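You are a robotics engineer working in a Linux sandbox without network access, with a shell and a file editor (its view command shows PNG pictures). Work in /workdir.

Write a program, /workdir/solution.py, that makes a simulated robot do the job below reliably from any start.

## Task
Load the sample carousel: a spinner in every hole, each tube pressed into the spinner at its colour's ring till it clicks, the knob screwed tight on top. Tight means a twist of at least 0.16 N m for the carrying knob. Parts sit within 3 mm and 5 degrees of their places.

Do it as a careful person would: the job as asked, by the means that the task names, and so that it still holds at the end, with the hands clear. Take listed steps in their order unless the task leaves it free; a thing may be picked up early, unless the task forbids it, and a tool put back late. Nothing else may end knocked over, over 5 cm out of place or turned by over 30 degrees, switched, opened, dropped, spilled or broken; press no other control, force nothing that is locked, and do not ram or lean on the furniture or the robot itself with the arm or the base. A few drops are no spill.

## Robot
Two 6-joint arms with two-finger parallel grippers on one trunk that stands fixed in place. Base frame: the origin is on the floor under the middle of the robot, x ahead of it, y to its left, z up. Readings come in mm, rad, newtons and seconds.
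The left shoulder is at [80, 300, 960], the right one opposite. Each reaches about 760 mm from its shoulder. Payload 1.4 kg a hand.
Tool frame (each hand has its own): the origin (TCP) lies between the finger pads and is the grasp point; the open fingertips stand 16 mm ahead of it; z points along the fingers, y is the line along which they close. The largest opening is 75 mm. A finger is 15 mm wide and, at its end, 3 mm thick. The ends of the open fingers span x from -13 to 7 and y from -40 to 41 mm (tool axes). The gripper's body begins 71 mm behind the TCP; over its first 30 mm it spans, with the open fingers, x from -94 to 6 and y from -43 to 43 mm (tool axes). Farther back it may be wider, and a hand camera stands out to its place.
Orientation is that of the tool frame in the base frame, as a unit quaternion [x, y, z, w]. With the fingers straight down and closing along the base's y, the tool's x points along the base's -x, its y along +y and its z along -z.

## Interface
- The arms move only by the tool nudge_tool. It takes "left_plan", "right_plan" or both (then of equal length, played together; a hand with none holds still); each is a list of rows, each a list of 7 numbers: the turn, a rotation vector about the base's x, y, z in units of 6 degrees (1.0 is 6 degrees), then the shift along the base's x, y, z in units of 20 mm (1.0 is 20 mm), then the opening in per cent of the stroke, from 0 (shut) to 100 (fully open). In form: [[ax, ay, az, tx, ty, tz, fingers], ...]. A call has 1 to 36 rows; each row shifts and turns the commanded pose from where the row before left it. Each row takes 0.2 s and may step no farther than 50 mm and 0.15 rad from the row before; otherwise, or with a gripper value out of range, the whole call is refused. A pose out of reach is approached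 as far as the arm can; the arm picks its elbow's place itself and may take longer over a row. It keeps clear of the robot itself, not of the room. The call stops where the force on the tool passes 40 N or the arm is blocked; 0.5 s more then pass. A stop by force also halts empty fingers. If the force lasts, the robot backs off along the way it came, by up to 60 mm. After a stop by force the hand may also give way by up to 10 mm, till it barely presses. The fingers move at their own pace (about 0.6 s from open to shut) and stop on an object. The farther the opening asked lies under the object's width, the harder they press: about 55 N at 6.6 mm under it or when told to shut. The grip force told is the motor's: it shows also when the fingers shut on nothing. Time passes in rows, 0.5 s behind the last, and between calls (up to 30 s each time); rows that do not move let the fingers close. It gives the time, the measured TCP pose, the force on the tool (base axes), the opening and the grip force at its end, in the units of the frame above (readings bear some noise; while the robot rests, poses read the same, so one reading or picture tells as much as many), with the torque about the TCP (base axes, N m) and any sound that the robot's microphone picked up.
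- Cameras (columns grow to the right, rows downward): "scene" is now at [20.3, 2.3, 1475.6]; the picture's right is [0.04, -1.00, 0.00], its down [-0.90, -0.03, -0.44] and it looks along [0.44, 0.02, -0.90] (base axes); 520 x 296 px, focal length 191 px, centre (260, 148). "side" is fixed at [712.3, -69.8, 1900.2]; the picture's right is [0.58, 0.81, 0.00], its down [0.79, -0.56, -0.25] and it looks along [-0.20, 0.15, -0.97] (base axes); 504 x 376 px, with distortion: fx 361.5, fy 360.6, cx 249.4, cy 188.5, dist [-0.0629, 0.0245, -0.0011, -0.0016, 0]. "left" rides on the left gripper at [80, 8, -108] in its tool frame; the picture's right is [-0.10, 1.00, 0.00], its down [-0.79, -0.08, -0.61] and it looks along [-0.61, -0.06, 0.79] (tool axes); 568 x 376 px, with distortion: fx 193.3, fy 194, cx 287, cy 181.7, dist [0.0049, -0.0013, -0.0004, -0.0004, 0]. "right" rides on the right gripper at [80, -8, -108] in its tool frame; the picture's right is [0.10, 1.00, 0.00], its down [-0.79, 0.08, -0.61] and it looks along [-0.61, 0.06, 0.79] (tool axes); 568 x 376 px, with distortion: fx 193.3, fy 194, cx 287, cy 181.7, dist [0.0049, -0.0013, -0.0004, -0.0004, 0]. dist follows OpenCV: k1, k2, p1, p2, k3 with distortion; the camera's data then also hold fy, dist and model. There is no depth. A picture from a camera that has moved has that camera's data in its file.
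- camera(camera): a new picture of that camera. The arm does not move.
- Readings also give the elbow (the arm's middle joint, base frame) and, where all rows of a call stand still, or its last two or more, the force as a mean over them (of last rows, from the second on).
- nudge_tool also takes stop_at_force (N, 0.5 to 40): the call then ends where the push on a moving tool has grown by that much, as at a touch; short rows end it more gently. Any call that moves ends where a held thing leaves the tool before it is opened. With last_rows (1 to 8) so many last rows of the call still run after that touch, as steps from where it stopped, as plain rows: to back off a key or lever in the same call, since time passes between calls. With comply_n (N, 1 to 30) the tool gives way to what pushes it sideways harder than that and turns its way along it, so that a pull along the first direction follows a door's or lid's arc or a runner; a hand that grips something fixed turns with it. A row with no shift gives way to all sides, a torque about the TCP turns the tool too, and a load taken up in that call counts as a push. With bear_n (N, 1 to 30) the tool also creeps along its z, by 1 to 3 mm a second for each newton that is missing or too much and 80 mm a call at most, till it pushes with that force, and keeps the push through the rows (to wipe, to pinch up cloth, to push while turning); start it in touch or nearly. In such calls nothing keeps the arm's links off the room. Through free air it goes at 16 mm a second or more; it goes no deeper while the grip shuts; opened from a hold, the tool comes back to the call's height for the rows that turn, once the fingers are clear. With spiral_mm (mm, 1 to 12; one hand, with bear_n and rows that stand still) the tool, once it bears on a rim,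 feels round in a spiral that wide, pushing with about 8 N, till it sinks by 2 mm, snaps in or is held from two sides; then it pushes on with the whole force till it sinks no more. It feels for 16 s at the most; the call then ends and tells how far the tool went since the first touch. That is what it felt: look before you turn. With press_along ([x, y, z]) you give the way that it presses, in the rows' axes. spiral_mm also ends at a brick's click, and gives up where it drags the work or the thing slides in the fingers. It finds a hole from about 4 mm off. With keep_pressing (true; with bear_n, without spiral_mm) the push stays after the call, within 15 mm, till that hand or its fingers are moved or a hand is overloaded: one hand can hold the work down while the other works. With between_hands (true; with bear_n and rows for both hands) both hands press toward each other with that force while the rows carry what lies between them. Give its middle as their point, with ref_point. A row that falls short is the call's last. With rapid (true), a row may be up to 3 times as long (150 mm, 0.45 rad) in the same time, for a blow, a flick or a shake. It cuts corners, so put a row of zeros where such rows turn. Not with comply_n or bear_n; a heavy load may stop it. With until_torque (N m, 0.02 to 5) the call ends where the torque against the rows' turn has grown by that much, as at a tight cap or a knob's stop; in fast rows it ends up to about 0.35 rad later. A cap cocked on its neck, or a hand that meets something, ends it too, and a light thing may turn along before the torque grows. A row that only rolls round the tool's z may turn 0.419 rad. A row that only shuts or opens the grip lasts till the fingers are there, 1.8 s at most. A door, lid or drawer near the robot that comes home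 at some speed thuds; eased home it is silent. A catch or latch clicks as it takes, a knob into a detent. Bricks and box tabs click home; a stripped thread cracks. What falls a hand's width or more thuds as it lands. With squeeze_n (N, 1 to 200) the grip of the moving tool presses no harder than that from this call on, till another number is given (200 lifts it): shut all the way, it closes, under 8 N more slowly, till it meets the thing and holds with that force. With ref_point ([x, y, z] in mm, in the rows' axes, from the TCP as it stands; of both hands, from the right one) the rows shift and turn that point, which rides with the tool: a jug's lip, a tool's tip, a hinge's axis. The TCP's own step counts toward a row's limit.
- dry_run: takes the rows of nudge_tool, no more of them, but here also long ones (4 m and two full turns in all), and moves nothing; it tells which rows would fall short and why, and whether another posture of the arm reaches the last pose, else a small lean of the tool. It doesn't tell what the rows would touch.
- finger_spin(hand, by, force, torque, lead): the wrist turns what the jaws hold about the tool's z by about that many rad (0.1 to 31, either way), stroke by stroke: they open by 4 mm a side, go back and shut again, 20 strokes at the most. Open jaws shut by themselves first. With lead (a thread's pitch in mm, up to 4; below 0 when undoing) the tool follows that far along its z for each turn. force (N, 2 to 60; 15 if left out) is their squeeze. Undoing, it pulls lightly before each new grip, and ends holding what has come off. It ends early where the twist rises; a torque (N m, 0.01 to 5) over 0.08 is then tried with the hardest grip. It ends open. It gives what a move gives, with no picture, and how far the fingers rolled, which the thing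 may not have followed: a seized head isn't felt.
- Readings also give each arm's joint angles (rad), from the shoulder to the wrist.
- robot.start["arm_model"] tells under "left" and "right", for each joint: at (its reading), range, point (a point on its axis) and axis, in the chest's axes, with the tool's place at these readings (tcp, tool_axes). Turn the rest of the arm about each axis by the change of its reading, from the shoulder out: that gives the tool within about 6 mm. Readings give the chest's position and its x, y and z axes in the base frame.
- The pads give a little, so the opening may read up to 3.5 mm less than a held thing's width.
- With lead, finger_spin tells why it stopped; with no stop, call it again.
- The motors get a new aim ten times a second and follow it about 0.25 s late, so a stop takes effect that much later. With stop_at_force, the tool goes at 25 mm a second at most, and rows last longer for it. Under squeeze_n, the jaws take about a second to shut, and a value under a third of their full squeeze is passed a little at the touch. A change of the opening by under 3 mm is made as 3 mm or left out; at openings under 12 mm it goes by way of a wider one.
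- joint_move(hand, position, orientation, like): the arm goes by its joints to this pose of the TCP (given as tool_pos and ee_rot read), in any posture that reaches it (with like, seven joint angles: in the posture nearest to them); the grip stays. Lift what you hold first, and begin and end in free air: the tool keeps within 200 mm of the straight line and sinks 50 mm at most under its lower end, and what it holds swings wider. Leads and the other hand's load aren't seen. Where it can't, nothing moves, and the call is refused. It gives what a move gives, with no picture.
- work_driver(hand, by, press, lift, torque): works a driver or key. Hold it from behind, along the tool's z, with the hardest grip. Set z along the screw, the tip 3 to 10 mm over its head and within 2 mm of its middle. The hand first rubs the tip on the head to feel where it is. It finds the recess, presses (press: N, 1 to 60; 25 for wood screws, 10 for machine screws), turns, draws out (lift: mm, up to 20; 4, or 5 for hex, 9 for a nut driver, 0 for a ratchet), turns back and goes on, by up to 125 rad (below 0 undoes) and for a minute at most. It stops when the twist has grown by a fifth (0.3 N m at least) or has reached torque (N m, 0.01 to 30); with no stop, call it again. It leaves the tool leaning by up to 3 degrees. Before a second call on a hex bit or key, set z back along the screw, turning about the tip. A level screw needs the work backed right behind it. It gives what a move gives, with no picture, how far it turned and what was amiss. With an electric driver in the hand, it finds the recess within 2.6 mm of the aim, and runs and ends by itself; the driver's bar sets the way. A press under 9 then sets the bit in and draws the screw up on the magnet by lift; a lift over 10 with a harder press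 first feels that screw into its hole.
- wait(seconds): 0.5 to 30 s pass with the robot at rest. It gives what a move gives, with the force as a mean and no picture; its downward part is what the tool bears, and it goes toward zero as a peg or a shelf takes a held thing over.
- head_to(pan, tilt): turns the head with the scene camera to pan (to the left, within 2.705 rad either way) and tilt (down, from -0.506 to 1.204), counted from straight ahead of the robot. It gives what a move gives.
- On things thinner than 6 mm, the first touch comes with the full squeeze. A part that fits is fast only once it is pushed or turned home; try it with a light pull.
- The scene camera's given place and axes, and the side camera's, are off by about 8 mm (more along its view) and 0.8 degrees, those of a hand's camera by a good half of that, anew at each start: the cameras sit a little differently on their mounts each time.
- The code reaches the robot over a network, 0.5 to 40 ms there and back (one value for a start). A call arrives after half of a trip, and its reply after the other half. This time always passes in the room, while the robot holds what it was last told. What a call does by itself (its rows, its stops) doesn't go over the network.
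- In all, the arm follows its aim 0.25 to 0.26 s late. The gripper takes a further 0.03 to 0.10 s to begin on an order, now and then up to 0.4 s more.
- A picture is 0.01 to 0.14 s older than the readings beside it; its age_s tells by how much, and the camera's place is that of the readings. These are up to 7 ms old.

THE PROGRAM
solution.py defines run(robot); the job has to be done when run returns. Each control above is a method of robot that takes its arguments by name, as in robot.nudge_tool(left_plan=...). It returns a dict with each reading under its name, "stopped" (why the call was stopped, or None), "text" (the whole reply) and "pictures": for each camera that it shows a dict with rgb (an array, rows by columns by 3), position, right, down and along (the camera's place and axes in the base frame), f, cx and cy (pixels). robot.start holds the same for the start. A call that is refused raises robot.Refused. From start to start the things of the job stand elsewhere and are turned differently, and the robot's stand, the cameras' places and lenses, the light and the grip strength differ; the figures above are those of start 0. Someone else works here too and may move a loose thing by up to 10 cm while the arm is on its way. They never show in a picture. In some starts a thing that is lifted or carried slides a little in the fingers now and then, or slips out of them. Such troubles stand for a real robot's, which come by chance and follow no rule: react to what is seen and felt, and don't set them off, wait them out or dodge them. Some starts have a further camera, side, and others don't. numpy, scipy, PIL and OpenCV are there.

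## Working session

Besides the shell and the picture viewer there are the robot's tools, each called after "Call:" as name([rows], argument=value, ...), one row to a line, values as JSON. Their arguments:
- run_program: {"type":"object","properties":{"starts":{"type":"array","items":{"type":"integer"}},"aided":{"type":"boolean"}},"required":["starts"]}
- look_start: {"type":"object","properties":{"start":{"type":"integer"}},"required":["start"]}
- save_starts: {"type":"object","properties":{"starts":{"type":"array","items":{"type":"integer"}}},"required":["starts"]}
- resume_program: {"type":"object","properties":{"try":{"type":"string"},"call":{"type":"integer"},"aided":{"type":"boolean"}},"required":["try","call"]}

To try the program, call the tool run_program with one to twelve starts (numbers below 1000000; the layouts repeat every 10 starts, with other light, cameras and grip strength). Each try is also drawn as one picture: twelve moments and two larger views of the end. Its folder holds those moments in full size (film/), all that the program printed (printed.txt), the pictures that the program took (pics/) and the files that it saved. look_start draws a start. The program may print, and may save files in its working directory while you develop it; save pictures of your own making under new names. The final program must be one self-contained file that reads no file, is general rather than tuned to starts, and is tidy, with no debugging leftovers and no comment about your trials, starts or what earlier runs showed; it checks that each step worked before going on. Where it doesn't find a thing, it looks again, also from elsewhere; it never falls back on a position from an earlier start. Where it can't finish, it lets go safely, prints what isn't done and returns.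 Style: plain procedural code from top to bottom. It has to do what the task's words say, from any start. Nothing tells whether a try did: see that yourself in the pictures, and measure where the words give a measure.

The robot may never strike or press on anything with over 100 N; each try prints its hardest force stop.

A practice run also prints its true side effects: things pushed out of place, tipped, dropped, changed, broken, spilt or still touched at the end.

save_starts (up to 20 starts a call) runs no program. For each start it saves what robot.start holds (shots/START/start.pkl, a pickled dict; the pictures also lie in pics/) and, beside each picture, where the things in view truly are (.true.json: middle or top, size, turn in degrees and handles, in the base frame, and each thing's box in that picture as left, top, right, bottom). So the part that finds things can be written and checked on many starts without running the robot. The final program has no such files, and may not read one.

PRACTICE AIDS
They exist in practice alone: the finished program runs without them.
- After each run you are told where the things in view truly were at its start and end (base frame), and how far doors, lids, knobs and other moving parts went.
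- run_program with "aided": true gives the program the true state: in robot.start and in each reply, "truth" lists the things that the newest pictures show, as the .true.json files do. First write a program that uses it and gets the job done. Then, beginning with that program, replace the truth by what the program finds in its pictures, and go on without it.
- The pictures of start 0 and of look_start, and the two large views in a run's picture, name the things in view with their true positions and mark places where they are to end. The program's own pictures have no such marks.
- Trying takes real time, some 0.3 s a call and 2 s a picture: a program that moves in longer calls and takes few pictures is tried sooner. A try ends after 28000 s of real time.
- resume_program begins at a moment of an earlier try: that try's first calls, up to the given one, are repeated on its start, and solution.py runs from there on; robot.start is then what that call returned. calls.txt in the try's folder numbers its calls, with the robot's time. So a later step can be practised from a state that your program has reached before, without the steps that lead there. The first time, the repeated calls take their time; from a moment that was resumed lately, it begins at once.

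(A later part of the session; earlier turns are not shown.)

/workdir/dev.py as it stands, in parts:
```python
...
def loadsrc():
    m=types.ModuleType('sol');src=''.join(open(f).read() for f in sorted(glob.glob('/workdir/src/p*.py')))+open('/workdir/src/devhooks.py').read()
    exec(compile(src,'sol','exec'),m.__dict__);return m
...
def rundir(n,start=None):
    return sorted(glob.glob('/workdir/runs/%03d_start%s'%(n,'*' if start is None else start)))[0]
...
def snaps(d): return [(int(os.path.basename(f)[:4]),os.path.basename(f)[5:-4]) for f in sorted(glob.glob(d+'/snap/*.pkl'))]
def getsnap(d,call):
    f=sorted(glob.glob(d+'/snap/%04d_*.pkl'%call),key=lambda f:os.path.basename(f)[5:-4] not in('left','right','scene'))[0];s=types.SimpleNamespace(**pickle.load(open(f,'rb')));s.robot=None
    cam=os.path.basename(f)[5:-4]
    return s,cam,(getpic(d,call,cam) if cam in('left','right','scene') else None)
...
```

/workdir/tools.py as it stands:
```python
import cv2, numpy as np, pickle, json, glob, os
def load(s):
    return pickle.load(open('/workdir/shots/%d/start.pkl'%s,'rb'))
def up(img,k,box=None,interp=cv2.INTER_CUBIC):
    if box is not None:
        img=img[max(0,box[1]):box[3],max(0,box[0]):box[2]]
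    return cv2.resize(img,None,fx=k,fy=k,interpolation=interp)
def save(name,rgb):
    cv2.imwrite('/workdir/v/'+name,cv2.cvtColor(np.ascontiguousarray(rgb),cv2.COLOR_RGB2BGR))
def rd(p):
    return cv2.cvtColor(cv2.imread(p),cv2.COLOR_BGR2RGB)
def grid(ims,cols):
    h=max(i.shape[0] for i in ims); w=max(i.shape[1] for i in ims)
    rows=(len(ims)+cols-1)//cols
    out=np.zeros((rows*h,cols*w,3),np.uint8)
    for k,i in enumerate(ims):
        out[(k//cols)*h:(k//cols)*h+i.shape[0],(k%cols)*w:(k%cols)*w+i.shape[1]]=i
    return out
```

Call:
run_program(starts=[0,12])

```text
start 0: the program ran to its end; ended at 314 s after 175 calls; force stops 0; side effects: run tube green is still touched; picture: runs/009_start0/film.png
truly, at the start (base frame, mm): sample carousel middle [583.0, 21.0, 839.0], turned -91.0 degrees; carousel spinner middle [498.0, 190.0, 783.0], turned 16.0 degrees; carousel spinner middle [484.0, 238.0, 783.0], turned 41.0 degrees; carousel spinner middle [470.0, 286.0, 783.0], turned 66.0 degrees; carousel spinner middle [457.0, 334.0, 783.0], turned 91.0 degrees; carousel spinner middle [549.0, 204.0, 783.0], turned 116.0 degrees; carousel spinner middle [536.0, 252.0, 783.0], turned 141.0 degrees; carousel spinner middle [522.0, 300.0, 783.0], turned 166.0 degrees; carousel spinner middle [509.0, 349.0, 783.0], turned -169.0 degrees; red-capped tube middle [479.0, -233.0, 836.0], turned 17.0 degrees; blue-capped tube middle [414.0, -200.0, 836.0], turned 17.0 degrees; yellow-capped tube middle [451.0, -137.0, 836.0], turned 17.0 degrees; green-capped tube middle [441.0, -296.0, 836.0], turned 17.0 degrees; white-capped tube middle [400.0, -153.0, 836.0], turned 17.0 degrees; purple-capped tube middle [464.0, -185.0, 836.0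], turned 17.0 degrees; orange-capped tube middle [427.0, -248.0, 836.0], turned 17.0 degrees
truly, at the end (base frame, mm): sample carousel middle [583.0, 21.0, 839.0], turned -91.0 degrees; carousel spinner middle [498.0, 190.0, 783.0], turned 16.0 degrees; carousel spinner middle [556.0, 88.0, 861.0], turned 47.0 degrees; carousel spinner middle [649.0, -8.0, 861.0], turned 26.0 degrees; carousel spinner middle [650.0, 48.0, 861.0], turned 20.0 degrees; carousel spinner middle [550.0, 204.0, 783.0], turned 116.0 degrees; carousel spinner middle [536.0, 252.0, 783.0], turned 141.0 degrees; carousel spinner middle [522.0, 300.0, 783.0], turned 166.0 degrees; carousel spinner middle [516.0, 49.0, 861.0], turned 148.0 degrees; red-capped tube middle [479.0, -233.0, 836.0], turned 17.0 degrees; blue-capped tube middle [414.0, -200.0, 836.0], turned 17.0 degrees; yellow-capped tube middle [451.0, -137.0, 836.0], turned 17.0 degrees; green-capped tube middle [649.0, 49.0, 988.0], turned 25.0 degrees; white-capped tube middle [400.0, -153.0, 836.0], turned 17.0 degrees; purple-capped tube middle [464.0, -185.0, 836.0], turned 17.0 degrees; orange-capped tube middle [427.0, -248.0, 836.0], turned 17.0 degrees

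start 12: the program ran to its end; ended at 281 s after 143 calls; force stops 0; side effects: none; picture: runs/009_start12/film.png
truly, at the start (base frame, mm): sample carousel middle [611.0, 26.0, 839.0], turned -87.0 degrees; carousel spinner middle [449.0, 211.0, 783.0], turned 22.0 degrees; carousel spinner middle [431.0, 257.0, 783.0], turned 47.0 degrees; carousel spinner middle [412.0, 304.0, 783.0], turned 72.0 degrees; carousel spinner middle [393.0, 350.0, 783.0], turned 97.0 degrees; carousel spinner middle [499.0, 231.0, 783.0], turned 122.0 degrees; carousel spinner middle [481.0, 278.0, 783.0], turned 147.0 degrees; carousel spinner middle [462.0, 324.0, 783.0], turned 172.0 degrees; carousel spinner middle [443.0, 370.0, 783.0], turned -163.0 degrees; red-capped tube middle [527.0, -250.0, 836.0], turned 7.0 degrees; blue-capped tube middle [470.0, -207.0, 836.0], turned 7.0 degrees; yellow-capped tube middle [517.0, -151.0, 836.0], turned 7.0 degrees; green-capped tube middle [480.0, -306.0, 836.0], turned 7.0 degrees; white-capped tube middle [463.0, -158.0, 836.0], turned 7.0 degrees; purple-capped tube middle [521.0, -200.0, 836.0], turned 7.0 degrees; orange-capped tube middle [474.0, -257.0, 836.0], turned 7.0 degrees
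truly, at the end (base frame, mm): sample carousel middle [611.0, 26.0, 839.0], turned -87.0 degrees; carousel spinner middle [449.0, 211.0, 783.0], turned 22.0 degrees; carousel spinner middle [431.0, 257.0, 783.0], turned 47.0 degrees; carousel spinner middle [412.0, 304.0, 783.0], turned 72.0 degrees; carousel spinner middle [393.0, 350.0, 783.0], turned 97.0 degrees; carousel spinner middle [499.0, 231.0, 783.0], turned 122.0 degrees; carousel spinner middle [481.0, 278.0, 783.0], turned 147.0 degrees; carousel spinner middle [462.0, 324.0, 783.0], turned 172.0 degrees; carousel spinner middle [443.0, 370.0, 783.0], turned -163.0 degrees; red-capped tube middle [527.0, -250.0, 836.0], turned 7.0 degrees; blue-capped tube middle [470.0, -207.0, 836.0], turned 7.0 degrees; yellow-capped tube middle [517.0, -151.0, 836.0], turned 7.0 degrees; green-capped tube middle [480.0, -306.0, 836.0], turned 7.0 degrees; white-capped tube middle [463.0, -158.0, 836.0], turned 7.0 degrees; purple-capped tube middle [521.0, -200.0, 836.0], turned 7.0 degrees; orange-capped tube middle [474.0, -257.0, 836.0], turned 7.0 degrees
```

```bash
cd /workdir; grep -E "ramp|approach|dither|joint_move|TEXT" runs/009_start12/log.txt | sed 's/  */ /g'; tail -3 runs/009_start12/log.txt | sed 's/  */ /g'; grep -E "slot|PLAN|entered|lowered|seated|gripped|TEXT" runs/009_start0/log.txt | sed 's/  */ /g'; tail -18 runs/009_start0/log.txt | sed 's/  */ /g' | cut -c1-170
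cat > t3.py <<'E'
from dev import *
M=loadsrc();d=rundir(9,0);ims=[]
for c,t in [x for x in snaps(d) if x[1] in M.HANDS][-6:]:
    s,cam,p=getsnap(d,c);ims.append(p['rgb'][::-1,::-1])
save('a.png',grid(ims,3))
E
python t3.py
```

```text
[19 28s] ramp 3 [0. 0. 0. 0. 0. 0.52 0.52 0.52 0.52 0.52 0.8 0.8 0.8 0.8 ]
[30 50s] approach 3 [-0.4 -0.52 -0.23 -0.11 -0.29 -0.29 -0.11 0.29 -0.29 1.2 0. ]
[38 71s] dither 3 [0.4 0.4 0.4 0.4 0.4 0.52 0.57 0.8 ]
[52 83s] ramp 4 [0.06 0.06 0.06 0.06 0.06 0.06 0.69 0.69 0.69 0.69 0.69 1.26 1.26 1.26]
[63 104s] approach 4 [0.06 0.29 0.34 0.17 0.17 1.09 0.46 0.57 1.15 0.69 0.74]
[71 123s] dither 4 [0.57 0.29 0.34 0.46 0.46 0.57 0.74 0.86]
[85 135s] ramp 5 [0. 0. 0.11 0.23 0.23 0.74 0.74 0.8 0.8 0.8 0.8 1.32 1.32 1.32]
[96 155s] approach 5 [0.23 0.34 0.4 0.52 0.34 0.74 0.63 0.92 0.8 1.15 1.03]
[104 178s] dither 5 [0.4 0.4 0.4 0.63 0.74 0.8 0.92 1.03]
[118 191s] ramp 0 [0.06 0.06 0.17 0.17 0.17 0.29 0.29 0.29 0.29 0.29 0.29 0.4 0.4 0.46]
[129 211s] approach 0 [0.06 0.06 0.06 0.06 0.17 0.29 0.29 0.29 0.4 0.4 0.4 ]
[137 235s] dither 0 [0.06 0.17 0.17 0.17 0.17 0.29 0.29 0.29]
[138 235s] joint_move [ 0.18 -0.45 0.07 0.47 0.8 0.71]
[140 239s] joint_move [-0.45 -0.51 -0.68 -0.79 -0.63 -0.55]
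[142 242s] joint_move [-0.45 -0.86 0.18 -1.08 -0.52 -0.49]
[141 241s] follow right n 5 move [2.74 2.8 2.97 3.09 2.92 2.84] miss [ 0.07 -0.28 0.75 -0.51 0.17 0.08] mm [-1.44 -0.58 -1.1 ]
[142 242s] joint_move [-0.45 -0.86 0.18 -1.08 -0.52 -0.49]
[143 244s] follow right n 5 move [2.74 3.15 2.11 3.37 2.81 2.79] miss [-0.1 0.06 -0.22 -0.16 -0.23 0.02] mm [1.48 0.57 1.32]
[14 34s] slot 0 black tube 0.08 [0.08 0.4 ]
[14 34s] slot 1 red tube 0.54 [0.39 0.54]
[14 34s] slot 2 purple tube 0.45 [0.32 0.45]
[14 34s] slot 3 yellow tube 0.56 [0.47 0.56]
[14 34s] slot 4 green tube 0.24 [0.24 0.38]
[14 34s] slot 5 orange tube 0.30 [0.25 0.3 ]
[14 34s] slot 6 blue tube 0.50 [0.28 0.5 ]
[14 34s] slot 7 white tube 0.10 [0.1 0.76]
[32 88s] PLAN spinner 8 3 left 0.60 tilt 60.00 depth 39.22
[39 104s] gripped 23.80 21.50
[57 151s] entered [-0.26 0.04 -1.45] [-0.6, 0.1, 0.5]
[59 158s] lowered [ -0.17 -0.11 -44.72] of 39.22 [-0.9, 0.0, 0.6]
[63 164s] seated [0.15 0.31 1.03 0.64 1.04]
[63 164s] PLAN spinner 7 4 left 0.80 tilt 57.00 depth 23.06
[73 187s] gripped 23.80 21.50
[93 236s] entered [-0.84 0.15 -0.6 ] [-2.2, 1.2, -0.1]
[95 241s] lowered [ -2.1 -0.04 -29.18] of 23.06 [-0.9, -0.2, -0.9]
[99 248s] seated [ 0.09 -0. 0.82 0.04 0.37]
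[99 249s] PLAN spinner 6 1 left 0.37 tilt 45.00 depth 39.22
[107 270s] gripped 23.80 21.30
[122 310s] entered [-0.7 1.39 -3.64] [-1.7, 0.2, 0.1]
[124 318s] lowered [ 0.42 -0.09 -38.54] of 39.22 [0.2, 0.0, 0.1]
[128 325s] seated [-0.38 0.1 0.98 0.55 0.86]
[128 326s] PLAN spinner 4 0 left 0.35 tilt 48.00 depth 39.22
[135 343s] gripped 24.00 20.50
[151 382s] entered [-1.25 -0.23 -1.74] [-2.5, 1.8, -1.3]
[153 389s] lowered [ 0.68 -0.36 -36.65] of 39.22 [0.6, 0.6, 1.0]
[157 396s] seated [-0.2 0.06 1.06 0.07 1.66]
[157 397s] PLAN green tube right 1.64 tilt 72.00 depth 90.03
[163 413s] gripped 10.60 24.30
[159 404s] follow right n 25 move [-42.22 -19.51 56.73 -61.08 -10.23 10.8 ] miss [ 0.1 0.72 -0.13 -0.06 0.03 0.32] mm [ 0.14 0.7 -2.93]
[160 406s] look right blackT:0.68/34 blueT:0.71/41 carousel:0.16/37 greenT:0.65/51 knob:0.50/10 orangeT:0.56/43 purpleT:0.68/37 redT:0.97/33 S1:0.58/45 S2:0.74/27 S3:0.71
[161 408s] follow right n 4 move [ 6.99 12.1 -5.64 -8.14 6.72 1.65] miss [ 0.23 0.34 -0.14 -0.23 0.16 0.47] mm [ 0.87 1.26 -0.53]
[162 409s] look right blackT:0.60/35 blueT:0.60/50 carousel:0.29/42 greenT:0.61/66 orangeT:0.61/38 purpleT:0.72/39 redT:0.76/25 S1:0.67/48 S2:0.71/28 S3:0.59/22 S4:0.56/4
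[162 409s] take miss [-0.63 -1.64 -0.54]
[163 413s] gripped 10.60 24.30
[164 420s] follow right n 10 move [ -0.04 -16.38 -9.46 25.97 -0.07 -0.01] miss [ 0.26 -0.07 0.35 -0.82 0.18 -0.1 ] mm [0.31 1.15 0.59]
[165 421s] look right blackT:0.51/53 blueT:0.41/49 carousel:0.58/125 greenT:0.57/21 orangeT:0.41/61 purpleT:0.64/39 redT:0.54/50 S1:0.78/23 S3:0.67/30 S4:0.53/59 S5:0.61/
[165 421s] in hand [-0.04 -0.01 0.08 0. -0.06]
[166 426s] follow left n 8 move [-21.35 8.7 -15.92 -5.12 -24.08 -13.45] miss [-0.25 -0.33 -0.3 -0.09 -0.1 0.16] mm [1.1 2.05 5.91]
[167 427s] look left carousel:0.81/108 S7:0.71/72 S8:0.73/63
[169 441s] follow right n 35 move [ 41.16 67.26 -114.3 45.45 30.29 10.81] miss [ 0.04 -0.51 -1.26 0.39 0.02 0.01] mm [-1.12 -0.23 14.45]
[170 443s] look right greenT:0.57/21
[171 444s] look left carousel:0.82/108 S7:0.58/72 S8:0.65/63
[172 453s] follow left n 22 move [ 36.29 -19.55 24.36 25.86 75.38 68.33] miss [ 0.21 0.18 0.04 -0.13 0.02 -0.55] mm [-0.62 -1.18 -1.27]
[173 454s] look left carousel:0.93/348 S1:0.84/61 S2:0.86/64 S3:0.83/60 S4:0.83/83 S5:0.90/29 S6:0.90/63 S7:0.60/15 S8:0.86/28 Srack:0.72/25
[174 459s] follow right n 3 move [-0.34 -1.66 8.6 -5.55 -0.31 0.41] miss [ 0.11 0.28 0.62 -0.58 0.19 -0.01] mm [ 0.43 1.16 -6.12]
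[175 460s] look left carousel:0.92/348 S1:0.84/61 S2:0.84/64 S3:0.80/60 S4:0.82/83 S5:0.90/29 S6:0.87/67 S7:0.53/15 S8:0.82/28 Srack:0.72/25
```

View /workdir/v/a.png

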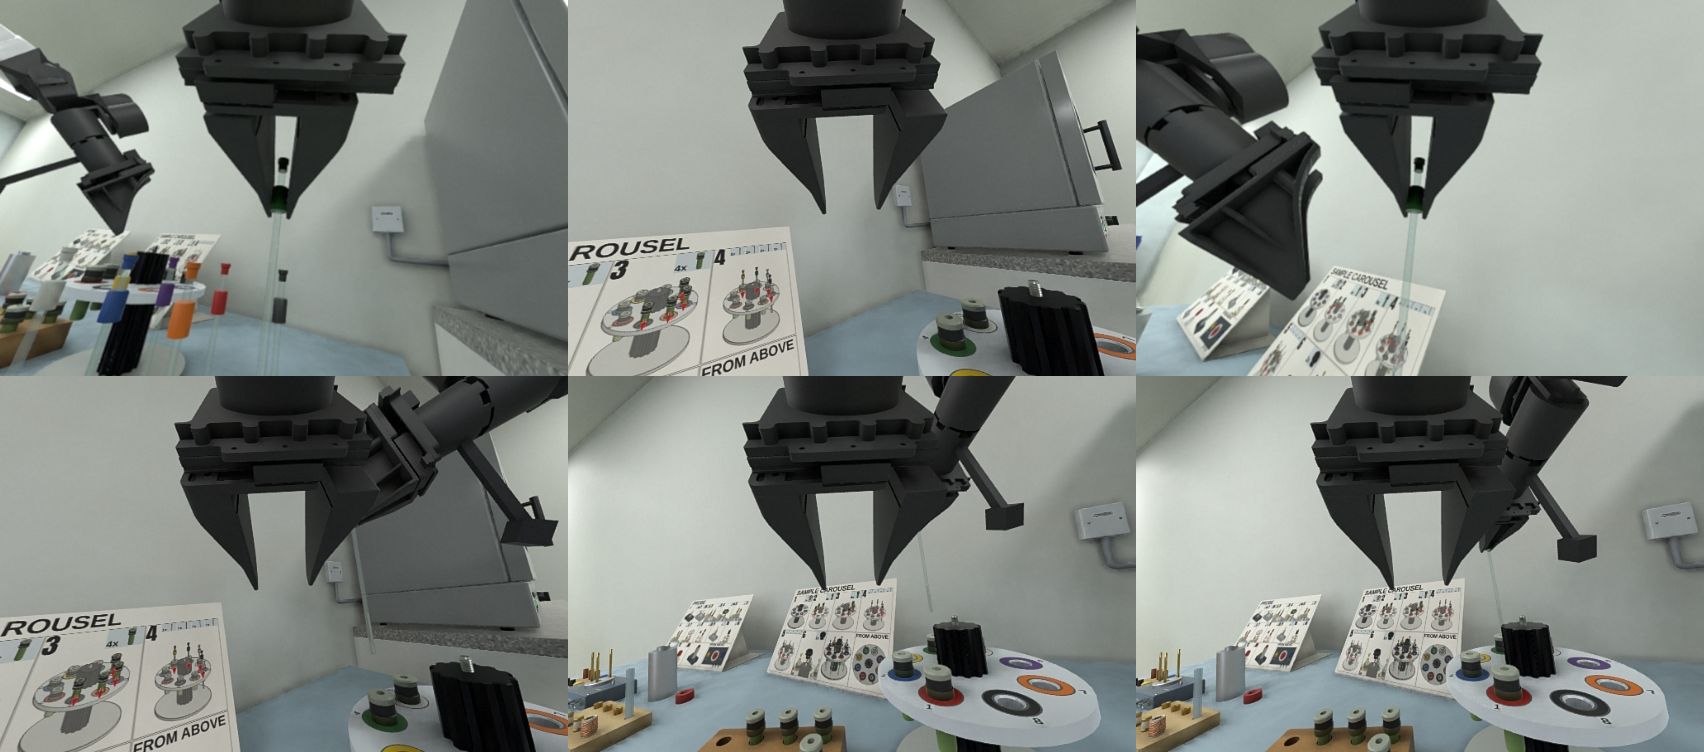

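```bash
cd /workdir; ls; wc -l src/*; cat src/p1_base.py
```

```text
an1.py
an2.py
an3.py
an4.py
ba0.py
ba1.pkl
ba1.py
build.py
dev.py
e1.py
e2.py
e3.py
e4.py
explore_lib.py
fitfinger.py
kin.py
pics
runs
shots
solution.py
src
start0
sub.py
t1.py
t2.py
t3.py
t4.py
t5.py
tools.py
v
vis0.py
x1.py
x2.py
x3.py
   38 src/devhooks.py
  217 src/p1_base.py
  177 src/p2_model.py
  321 src/p3_vision.py
  210 src/p4_motion.py
   79 src/p5_search.py
  205 src/p6_look.py
  226 src/p7_handle.py
 1473 total
"""Load the sample carousel: spinners, then tubes, then the carrying knob.

The parts' shapes are known; their places, the arms' reading errors and the hand cameras'
mounts are estimated together by fitting the shapes' edges to the pictures. Lengths are in
mm and angles in rad.
"""
from types import SimpleNamespace

import cv2
import numpy as np
from scipy.optimize import linear_sum_assignment
from scipy.spatial import ConvexHull
from scipy.spatial.transform import Rotation

DEG = np.pi / 180
UP = np.array([0.0, 0.0, 1.0])
HANDS = ("left", "right")
JOINTS = [0, 1, 3, 4, 5, 6]
OPEN = 75.0

# ---------------------------------------------------------------- shapes

BENCH_Z = 740.0
PLATE_Z, POST_Z, STUD_Z = 136.0, 188.0, 198.0
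HOLE_CIRCLE = 72.0
SPINNER_LEN, STEM_LEN = 74.0, 52.0
TUBE_LEN, COLLAR_FOOT, COLLAR_TOP = 181.0, 141.0, 157.0
KNOB_LEN = 30.0
RACK_FLOOR = 6.0

BENCH, WALL, GRIPPER = (135, 160, 178), (175, 178, 172), (48, 48, 48)
PLATE, BLACK = (195, 200, 208), (12, 12, 14)
COLOURS = {"red": (170, 40, 38), "blue": (42, 75, 150), "yellow": (215, 180, 50),
           "green": (55, 120, 58), "white": (215, 215, 210), "purple": (100, 55, 135),
           "orange": (215, 110, 45), "black": (42, 42, 42)}
HOLES = [HOLE_CIRCLE * np.array([np.cos(k * np.pi / 4), -np.sin(k * np.pi / 4)]) for k in range(8)]
SLOTS = [np.array([x, y]) for y in (-26.5, 26.5) for x in (-75.0, -25.0, 25.0, 75.0)]


def cylinder(z0, z1, radius, side, top=None, at=(0, 0), trust=1.0):
    """An upright cylinder; trust is the weight of its edges in a fit."""
    return np.array([*at, z0, z1, radius, *side, *(top or side), trust], float)


CYLINDERS = {
    "carousel": [cylinder(0, 6, 100, (125, 135, 140), (140, 142, 140), trust=0),
                 cylinder(6, POST_Z, 26, BLACK, trust=0),
                 cylinder(POST_Z, STUD_Z, 4, (150, 150, 145), trust=0.5),
                 cylinder(PLATE_Z - 12, PLATE_Z, 104, (175, 180, 190), PLATE)]
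    + [cylinder(PLATE_Z, PLATE_Z + 0.02, 20, c, at=h) for c, h in zip(COLOURS.values(), HOLES)]
    + [cylinder(PLATE_Z, PLATE_Z + 0.04, 12, (160, 165, 170), at=h, trust=0) for h in HOLES],
    "spinner rack": [cylinder(45, 45.02, 9.5, (60, 42, 22), at=p, trust=0) for p in SLOTS],
    "tube rack": [cylinder(60, 60.02, 3.2, (120, 125, 122), at=p, trust=0) for p in SLOTS],
    "spinner": [cylinder(0, STEM_LEN, 8.7, (72, 95, 40)),
                cylinder(STEM_LEN, 59, 12.3, (55, 65, 40)),
                cylinder(59, 69, 12.0, (30, 30, 32)),
                cylinder(69, SPINNER_LEN, 12.5, (135, 142, 128), (152, 158, 145)),
                cylinder(SPINNER_LEN, SPINNER_LEN + 0.02, 4, (95, 100, 92))],
    "knob": [cylinder(0, 15, 10.8, (25, 25, 27)), cylinder(15, 27.5, 17.5, (28, 28, 30)),
             cylinder(27.5, KNOB_LEN, 15.5, (32, 32, 33))],
}
for name, colour in COLOURS.items():
    CYLINDERS[name + " tube"] = [cylinder(COLLAR_FOOT, COLLAR_TOP, 6, colour),
                                 cylinder(172, 178, 3.2, colour), cylinder(178, TUBE_LEN, 4, colour)]
GLASS_RADIUS = 2.5

# Lower end, upper end and radius of the cylinders that enclose each body.
CYLINDERS_FOR_CLEARANCE = {
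    "carousel": [(0, 7, 101), (0, POST_Z, 26), (POST_Z, STUD_Z, 4), (PLATE_Z - 12, PLATE_Z, 104)],
    "spinner": [(0, STEM_LEN, 8.7), (STEM_LEN, SPINNER_LEN, 12.5)],
    "knob": [(0, 15, 11), (15, KNOB_LEN, 18)],
    **{name + " tube": [(0, TUBE_LEN, 4), (COLLAR_FOOT, COLLAR_TOP, 6)] for name in COLOURS}}

# Half length, half width, height, side colour and top colour of each rack's block.
BLOCKS = {"spinner rack": (100, 50, 45, (98, 68, 36), (128, 90, 48)),
          "tube rack": (95, 46, 60, (160, 162, 157), (192, 195, 188))}

# A finger's corners: tool x, distance outside its pad, tool z.
FINGER = np.array([(x, t * side, z) for x, t, z in (
    (7, 2.7, 14.5), (-6, 2.7, 14.5), (7, 21, -46), (7, 23, -62), (-90, 21, -52), (-90, 23, -62))
    for side in (0, 1)], float)
# The edges of a finger that its hand's camera sees: two ends and the side that is open.
FINGER_OUTLINE = [((-5.6, -0.07, 14.24), (-41, 1.58, -26), (0, -1, 0)),
                  ((7, 2.71, 14.24), (7, 6.31, -6), (0, 1, 0)),
                  ((7, 6.88, -11), (7, 21.39, -46), (0, 1, 0)),
                  ((-5.6, -0.07, 14.24), (7, 0, 14.24), (0, 0, 1))]

# Balls (x, y, z, radius, in the tool frame) that fill a finger and the rest of the hand.
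FINGER_BALLS = np.array([
    (5, 1.5, 13.5, 2), (4.5, 2, 6, 2.5), (4, 3, -2, 3), (3.5, 3.5, -10, 3.5), (2, 5, -19, 5),
    (0, 7.5, -30, 7), (-2, 10, -42, 10), (-3, 11, -58, 12), (-4, 1.5, 13.5, 2), (-12, 2.5, 3, 3.5),
    (-23, 4, -10, 5), (-18, 6, -24, 6), (-37, 7, -26, 8), (-24, 10, -44, 11), (-54, 10, -42, 11),
    (-79, 11, -56, 13)])
BODY_BALLS = np.array(
    [(x, y, -78, 22) for x in (-15, -44, -72) for y in (-24, 24)]
    + [(x, y, -74, 14) for x in (-6, -81) for y in (-34, 0, 34)]
    + [(-44, 0, -110, 34), (-44, 0, -140, 36), (-44, 0, -170, 42)]
    + [(x, 0, -119, 7) for x in (0, 20, 40, 58)], float)
CAMERA_BALL = np.array([88.0, 8.0, -119.0, 21.0])


# ---------------------------------------------------------------- geometry

def turn(vector):
    """The rotation matrices of rotation vectors."""
    vector = np.asarray(vector, float)
    return Rotation.from_rotvec(vector.reshape(-1, 3)).as_matrix().reshape(*vector.shape, 3)


def turn_between(a, b):
    """The rotation vectors, in the base frame, that take the axes a to the axes b."""
    return Rotation.from_matrix(b @ np.swapaxes(a, -1, -2)).as_rotvec()


def apply(matrix, vector):
    return (matrix @ np.asarray(vector, float)[..., None])[..., 0]


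def nearest_rotation(matrix):
    u, _, v = np.linalg.svd(np.asarray(matrix, float))
    return u @ v


def length_of(vector):
    return np.linalg.norm(vector, axis=-1)


def unit(vector):
    return vector / (length_of(vector)[..., None] + 1e-12)


def wrap(angle):
    return (angle + np.pi) % (2 * np.pi) - np.pi


def bearing(vector):
    return np.arctan2(vector[..., 1], vector[..., 0])


def level(azimuth):
    return np.stack([np.cos(azimuth), np.sin(azimuth), np.zeros_like(azimuth)], -1)


def combinations(*values):
    return [grid.ravel() for grid in np.meshgrid(*values, indexing="ij")]


def tool_axes(azimuth, tilt, roll=0.0):
    """Fingers tilted from straight down toward azimuth; without roll they close along a level line."""
    return (turn(np.multiply.outer(azimuth, UP)) @ turn(np.multiply.outer(tilt, [0, -1, 0]))
            @ np.diag([-1.0, 1.0, -1.0]) @ turn(np.multiply.outer(roll, UP)))


def spins(axes, point):
    """Twists (columns) of unit turns about axes (rows) through a point or points."""
    return np.hstack([axes, np.cross(point, axes)]).T


def shifts(axes):
    return np.hstack([np.zeros_like(axes), axes]).T


# ---------------------------------------------------------------- arms

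UPPER_ARM, FOREARM, WRIST_LINK, STRAIGHT_ELBOW = 264.0, 252.25, 74.0, 0.2402
WRIST_CENTRE = np.array([-44.0, 0.0, -166.4])


def read_arm(start, hand):
    model = start["arm_model"][hand]
    chest = np.array(start["chest axes"], float).T
    origin = np.array(start["chest position"], float)
    low, high = np.array(model["range"], float)[JOINTS].T
    low[2] = STRAIGHT_ELBOW + 0.2
    return SimpleNamespace(
        home=np.array(model["at"], float)[JOINTS], low=low, high=high,
        points=np.array(model["point"], float)[JOINTS] @ chest.T + origin,
        axes=unit(np.array(model["axis"], float)[JOINTS] @ chest.T),
        tcp=chest @ model["tcp"] + origin,
        frame=nearest_rotation(chest @ np.array(model["tool_axes"], float).T))


def forward(arm, q):
    """The TCP, the tool's axes, and each joint's axis and point at joint angles q."""
    steps = turn(arm.axes * (q - arm.home)[..., None])
    rot, shift = np.eye(3), np.zeros(3)
    axes, points = np.empty((*q.shape, 3)), np.empty((*q.shape, 3))
    for j in range(6):
        axes[..., j, :], points[..., j, :] = rot @ arm.axes[j], rot @ arm.points[j] + shift
        rot = rot @ steps[..., j, :, :]
        shift = points[..., j, :] - rot @ arm.points[j]
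    return rot @ arm.tcp + shift, rot @ arm.frame, axes, points


def inverse(arm, tcp, rot):
    """The joint angles for tool poses; the elbow is straight where a pose is out of reach."""
    wrist = tcp + rot @ WRIST_CENTRE - arm.points[0]
    shoulder, side = arm.points[1] - arm.points[0], np.sign(arm.axes[0, 2])
    swing = bearing(wrist)
    local = turn(np.multiply.outer(-swing, UP)) @ rot
    x, z = local[..., 0], local[..., 2]
    pitch = np.arctan2(z[..., 0], z[..., 2]) % (2 * np.pi)
    plain = np.stack([np.cos(pitch), 0 * pitch, -np.sin(pitch)], -1)
    roll = np.arctan2((x * np.cross(z, plain)).sum(-1), (x * plain).sum(-1))
    out = length_of(wrist[..., :2]) - length_of(shoulder[:2]) - WRIST_LINK * np.sin(pitch)
    rise = wrist[..., 2] - shoulder[2] - WRIST_LINK * np.cos(pitch)
    bend = np.arccos(np.clip((out ** 2 + rise ** 2 - UPPER_ARM ** 2 - FOREARM ** 2)
                             / (2 * UPPER_ARM * FOREARM), -1, 1))
    lean = np.arctan2(out, rise) - np.arctan2(FOREARM * np.sin(bend), UPPER_ARM + FOREARM * np.cos(bend))
    elbow = bend + STRAIGHT_ELBOW
    return np.stack([side * swing, lean, elbow, pitch - lean - elbow,
                     np.pi / 2 - side * np.arcsin(z[..., 1]), side * roll], -1)


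def room_of(arm, q):
    """How far the joint that is nearest to an end of its range is from it."""
    return np.minimum(q - arm.low, arm.high - q).min(-1)
```

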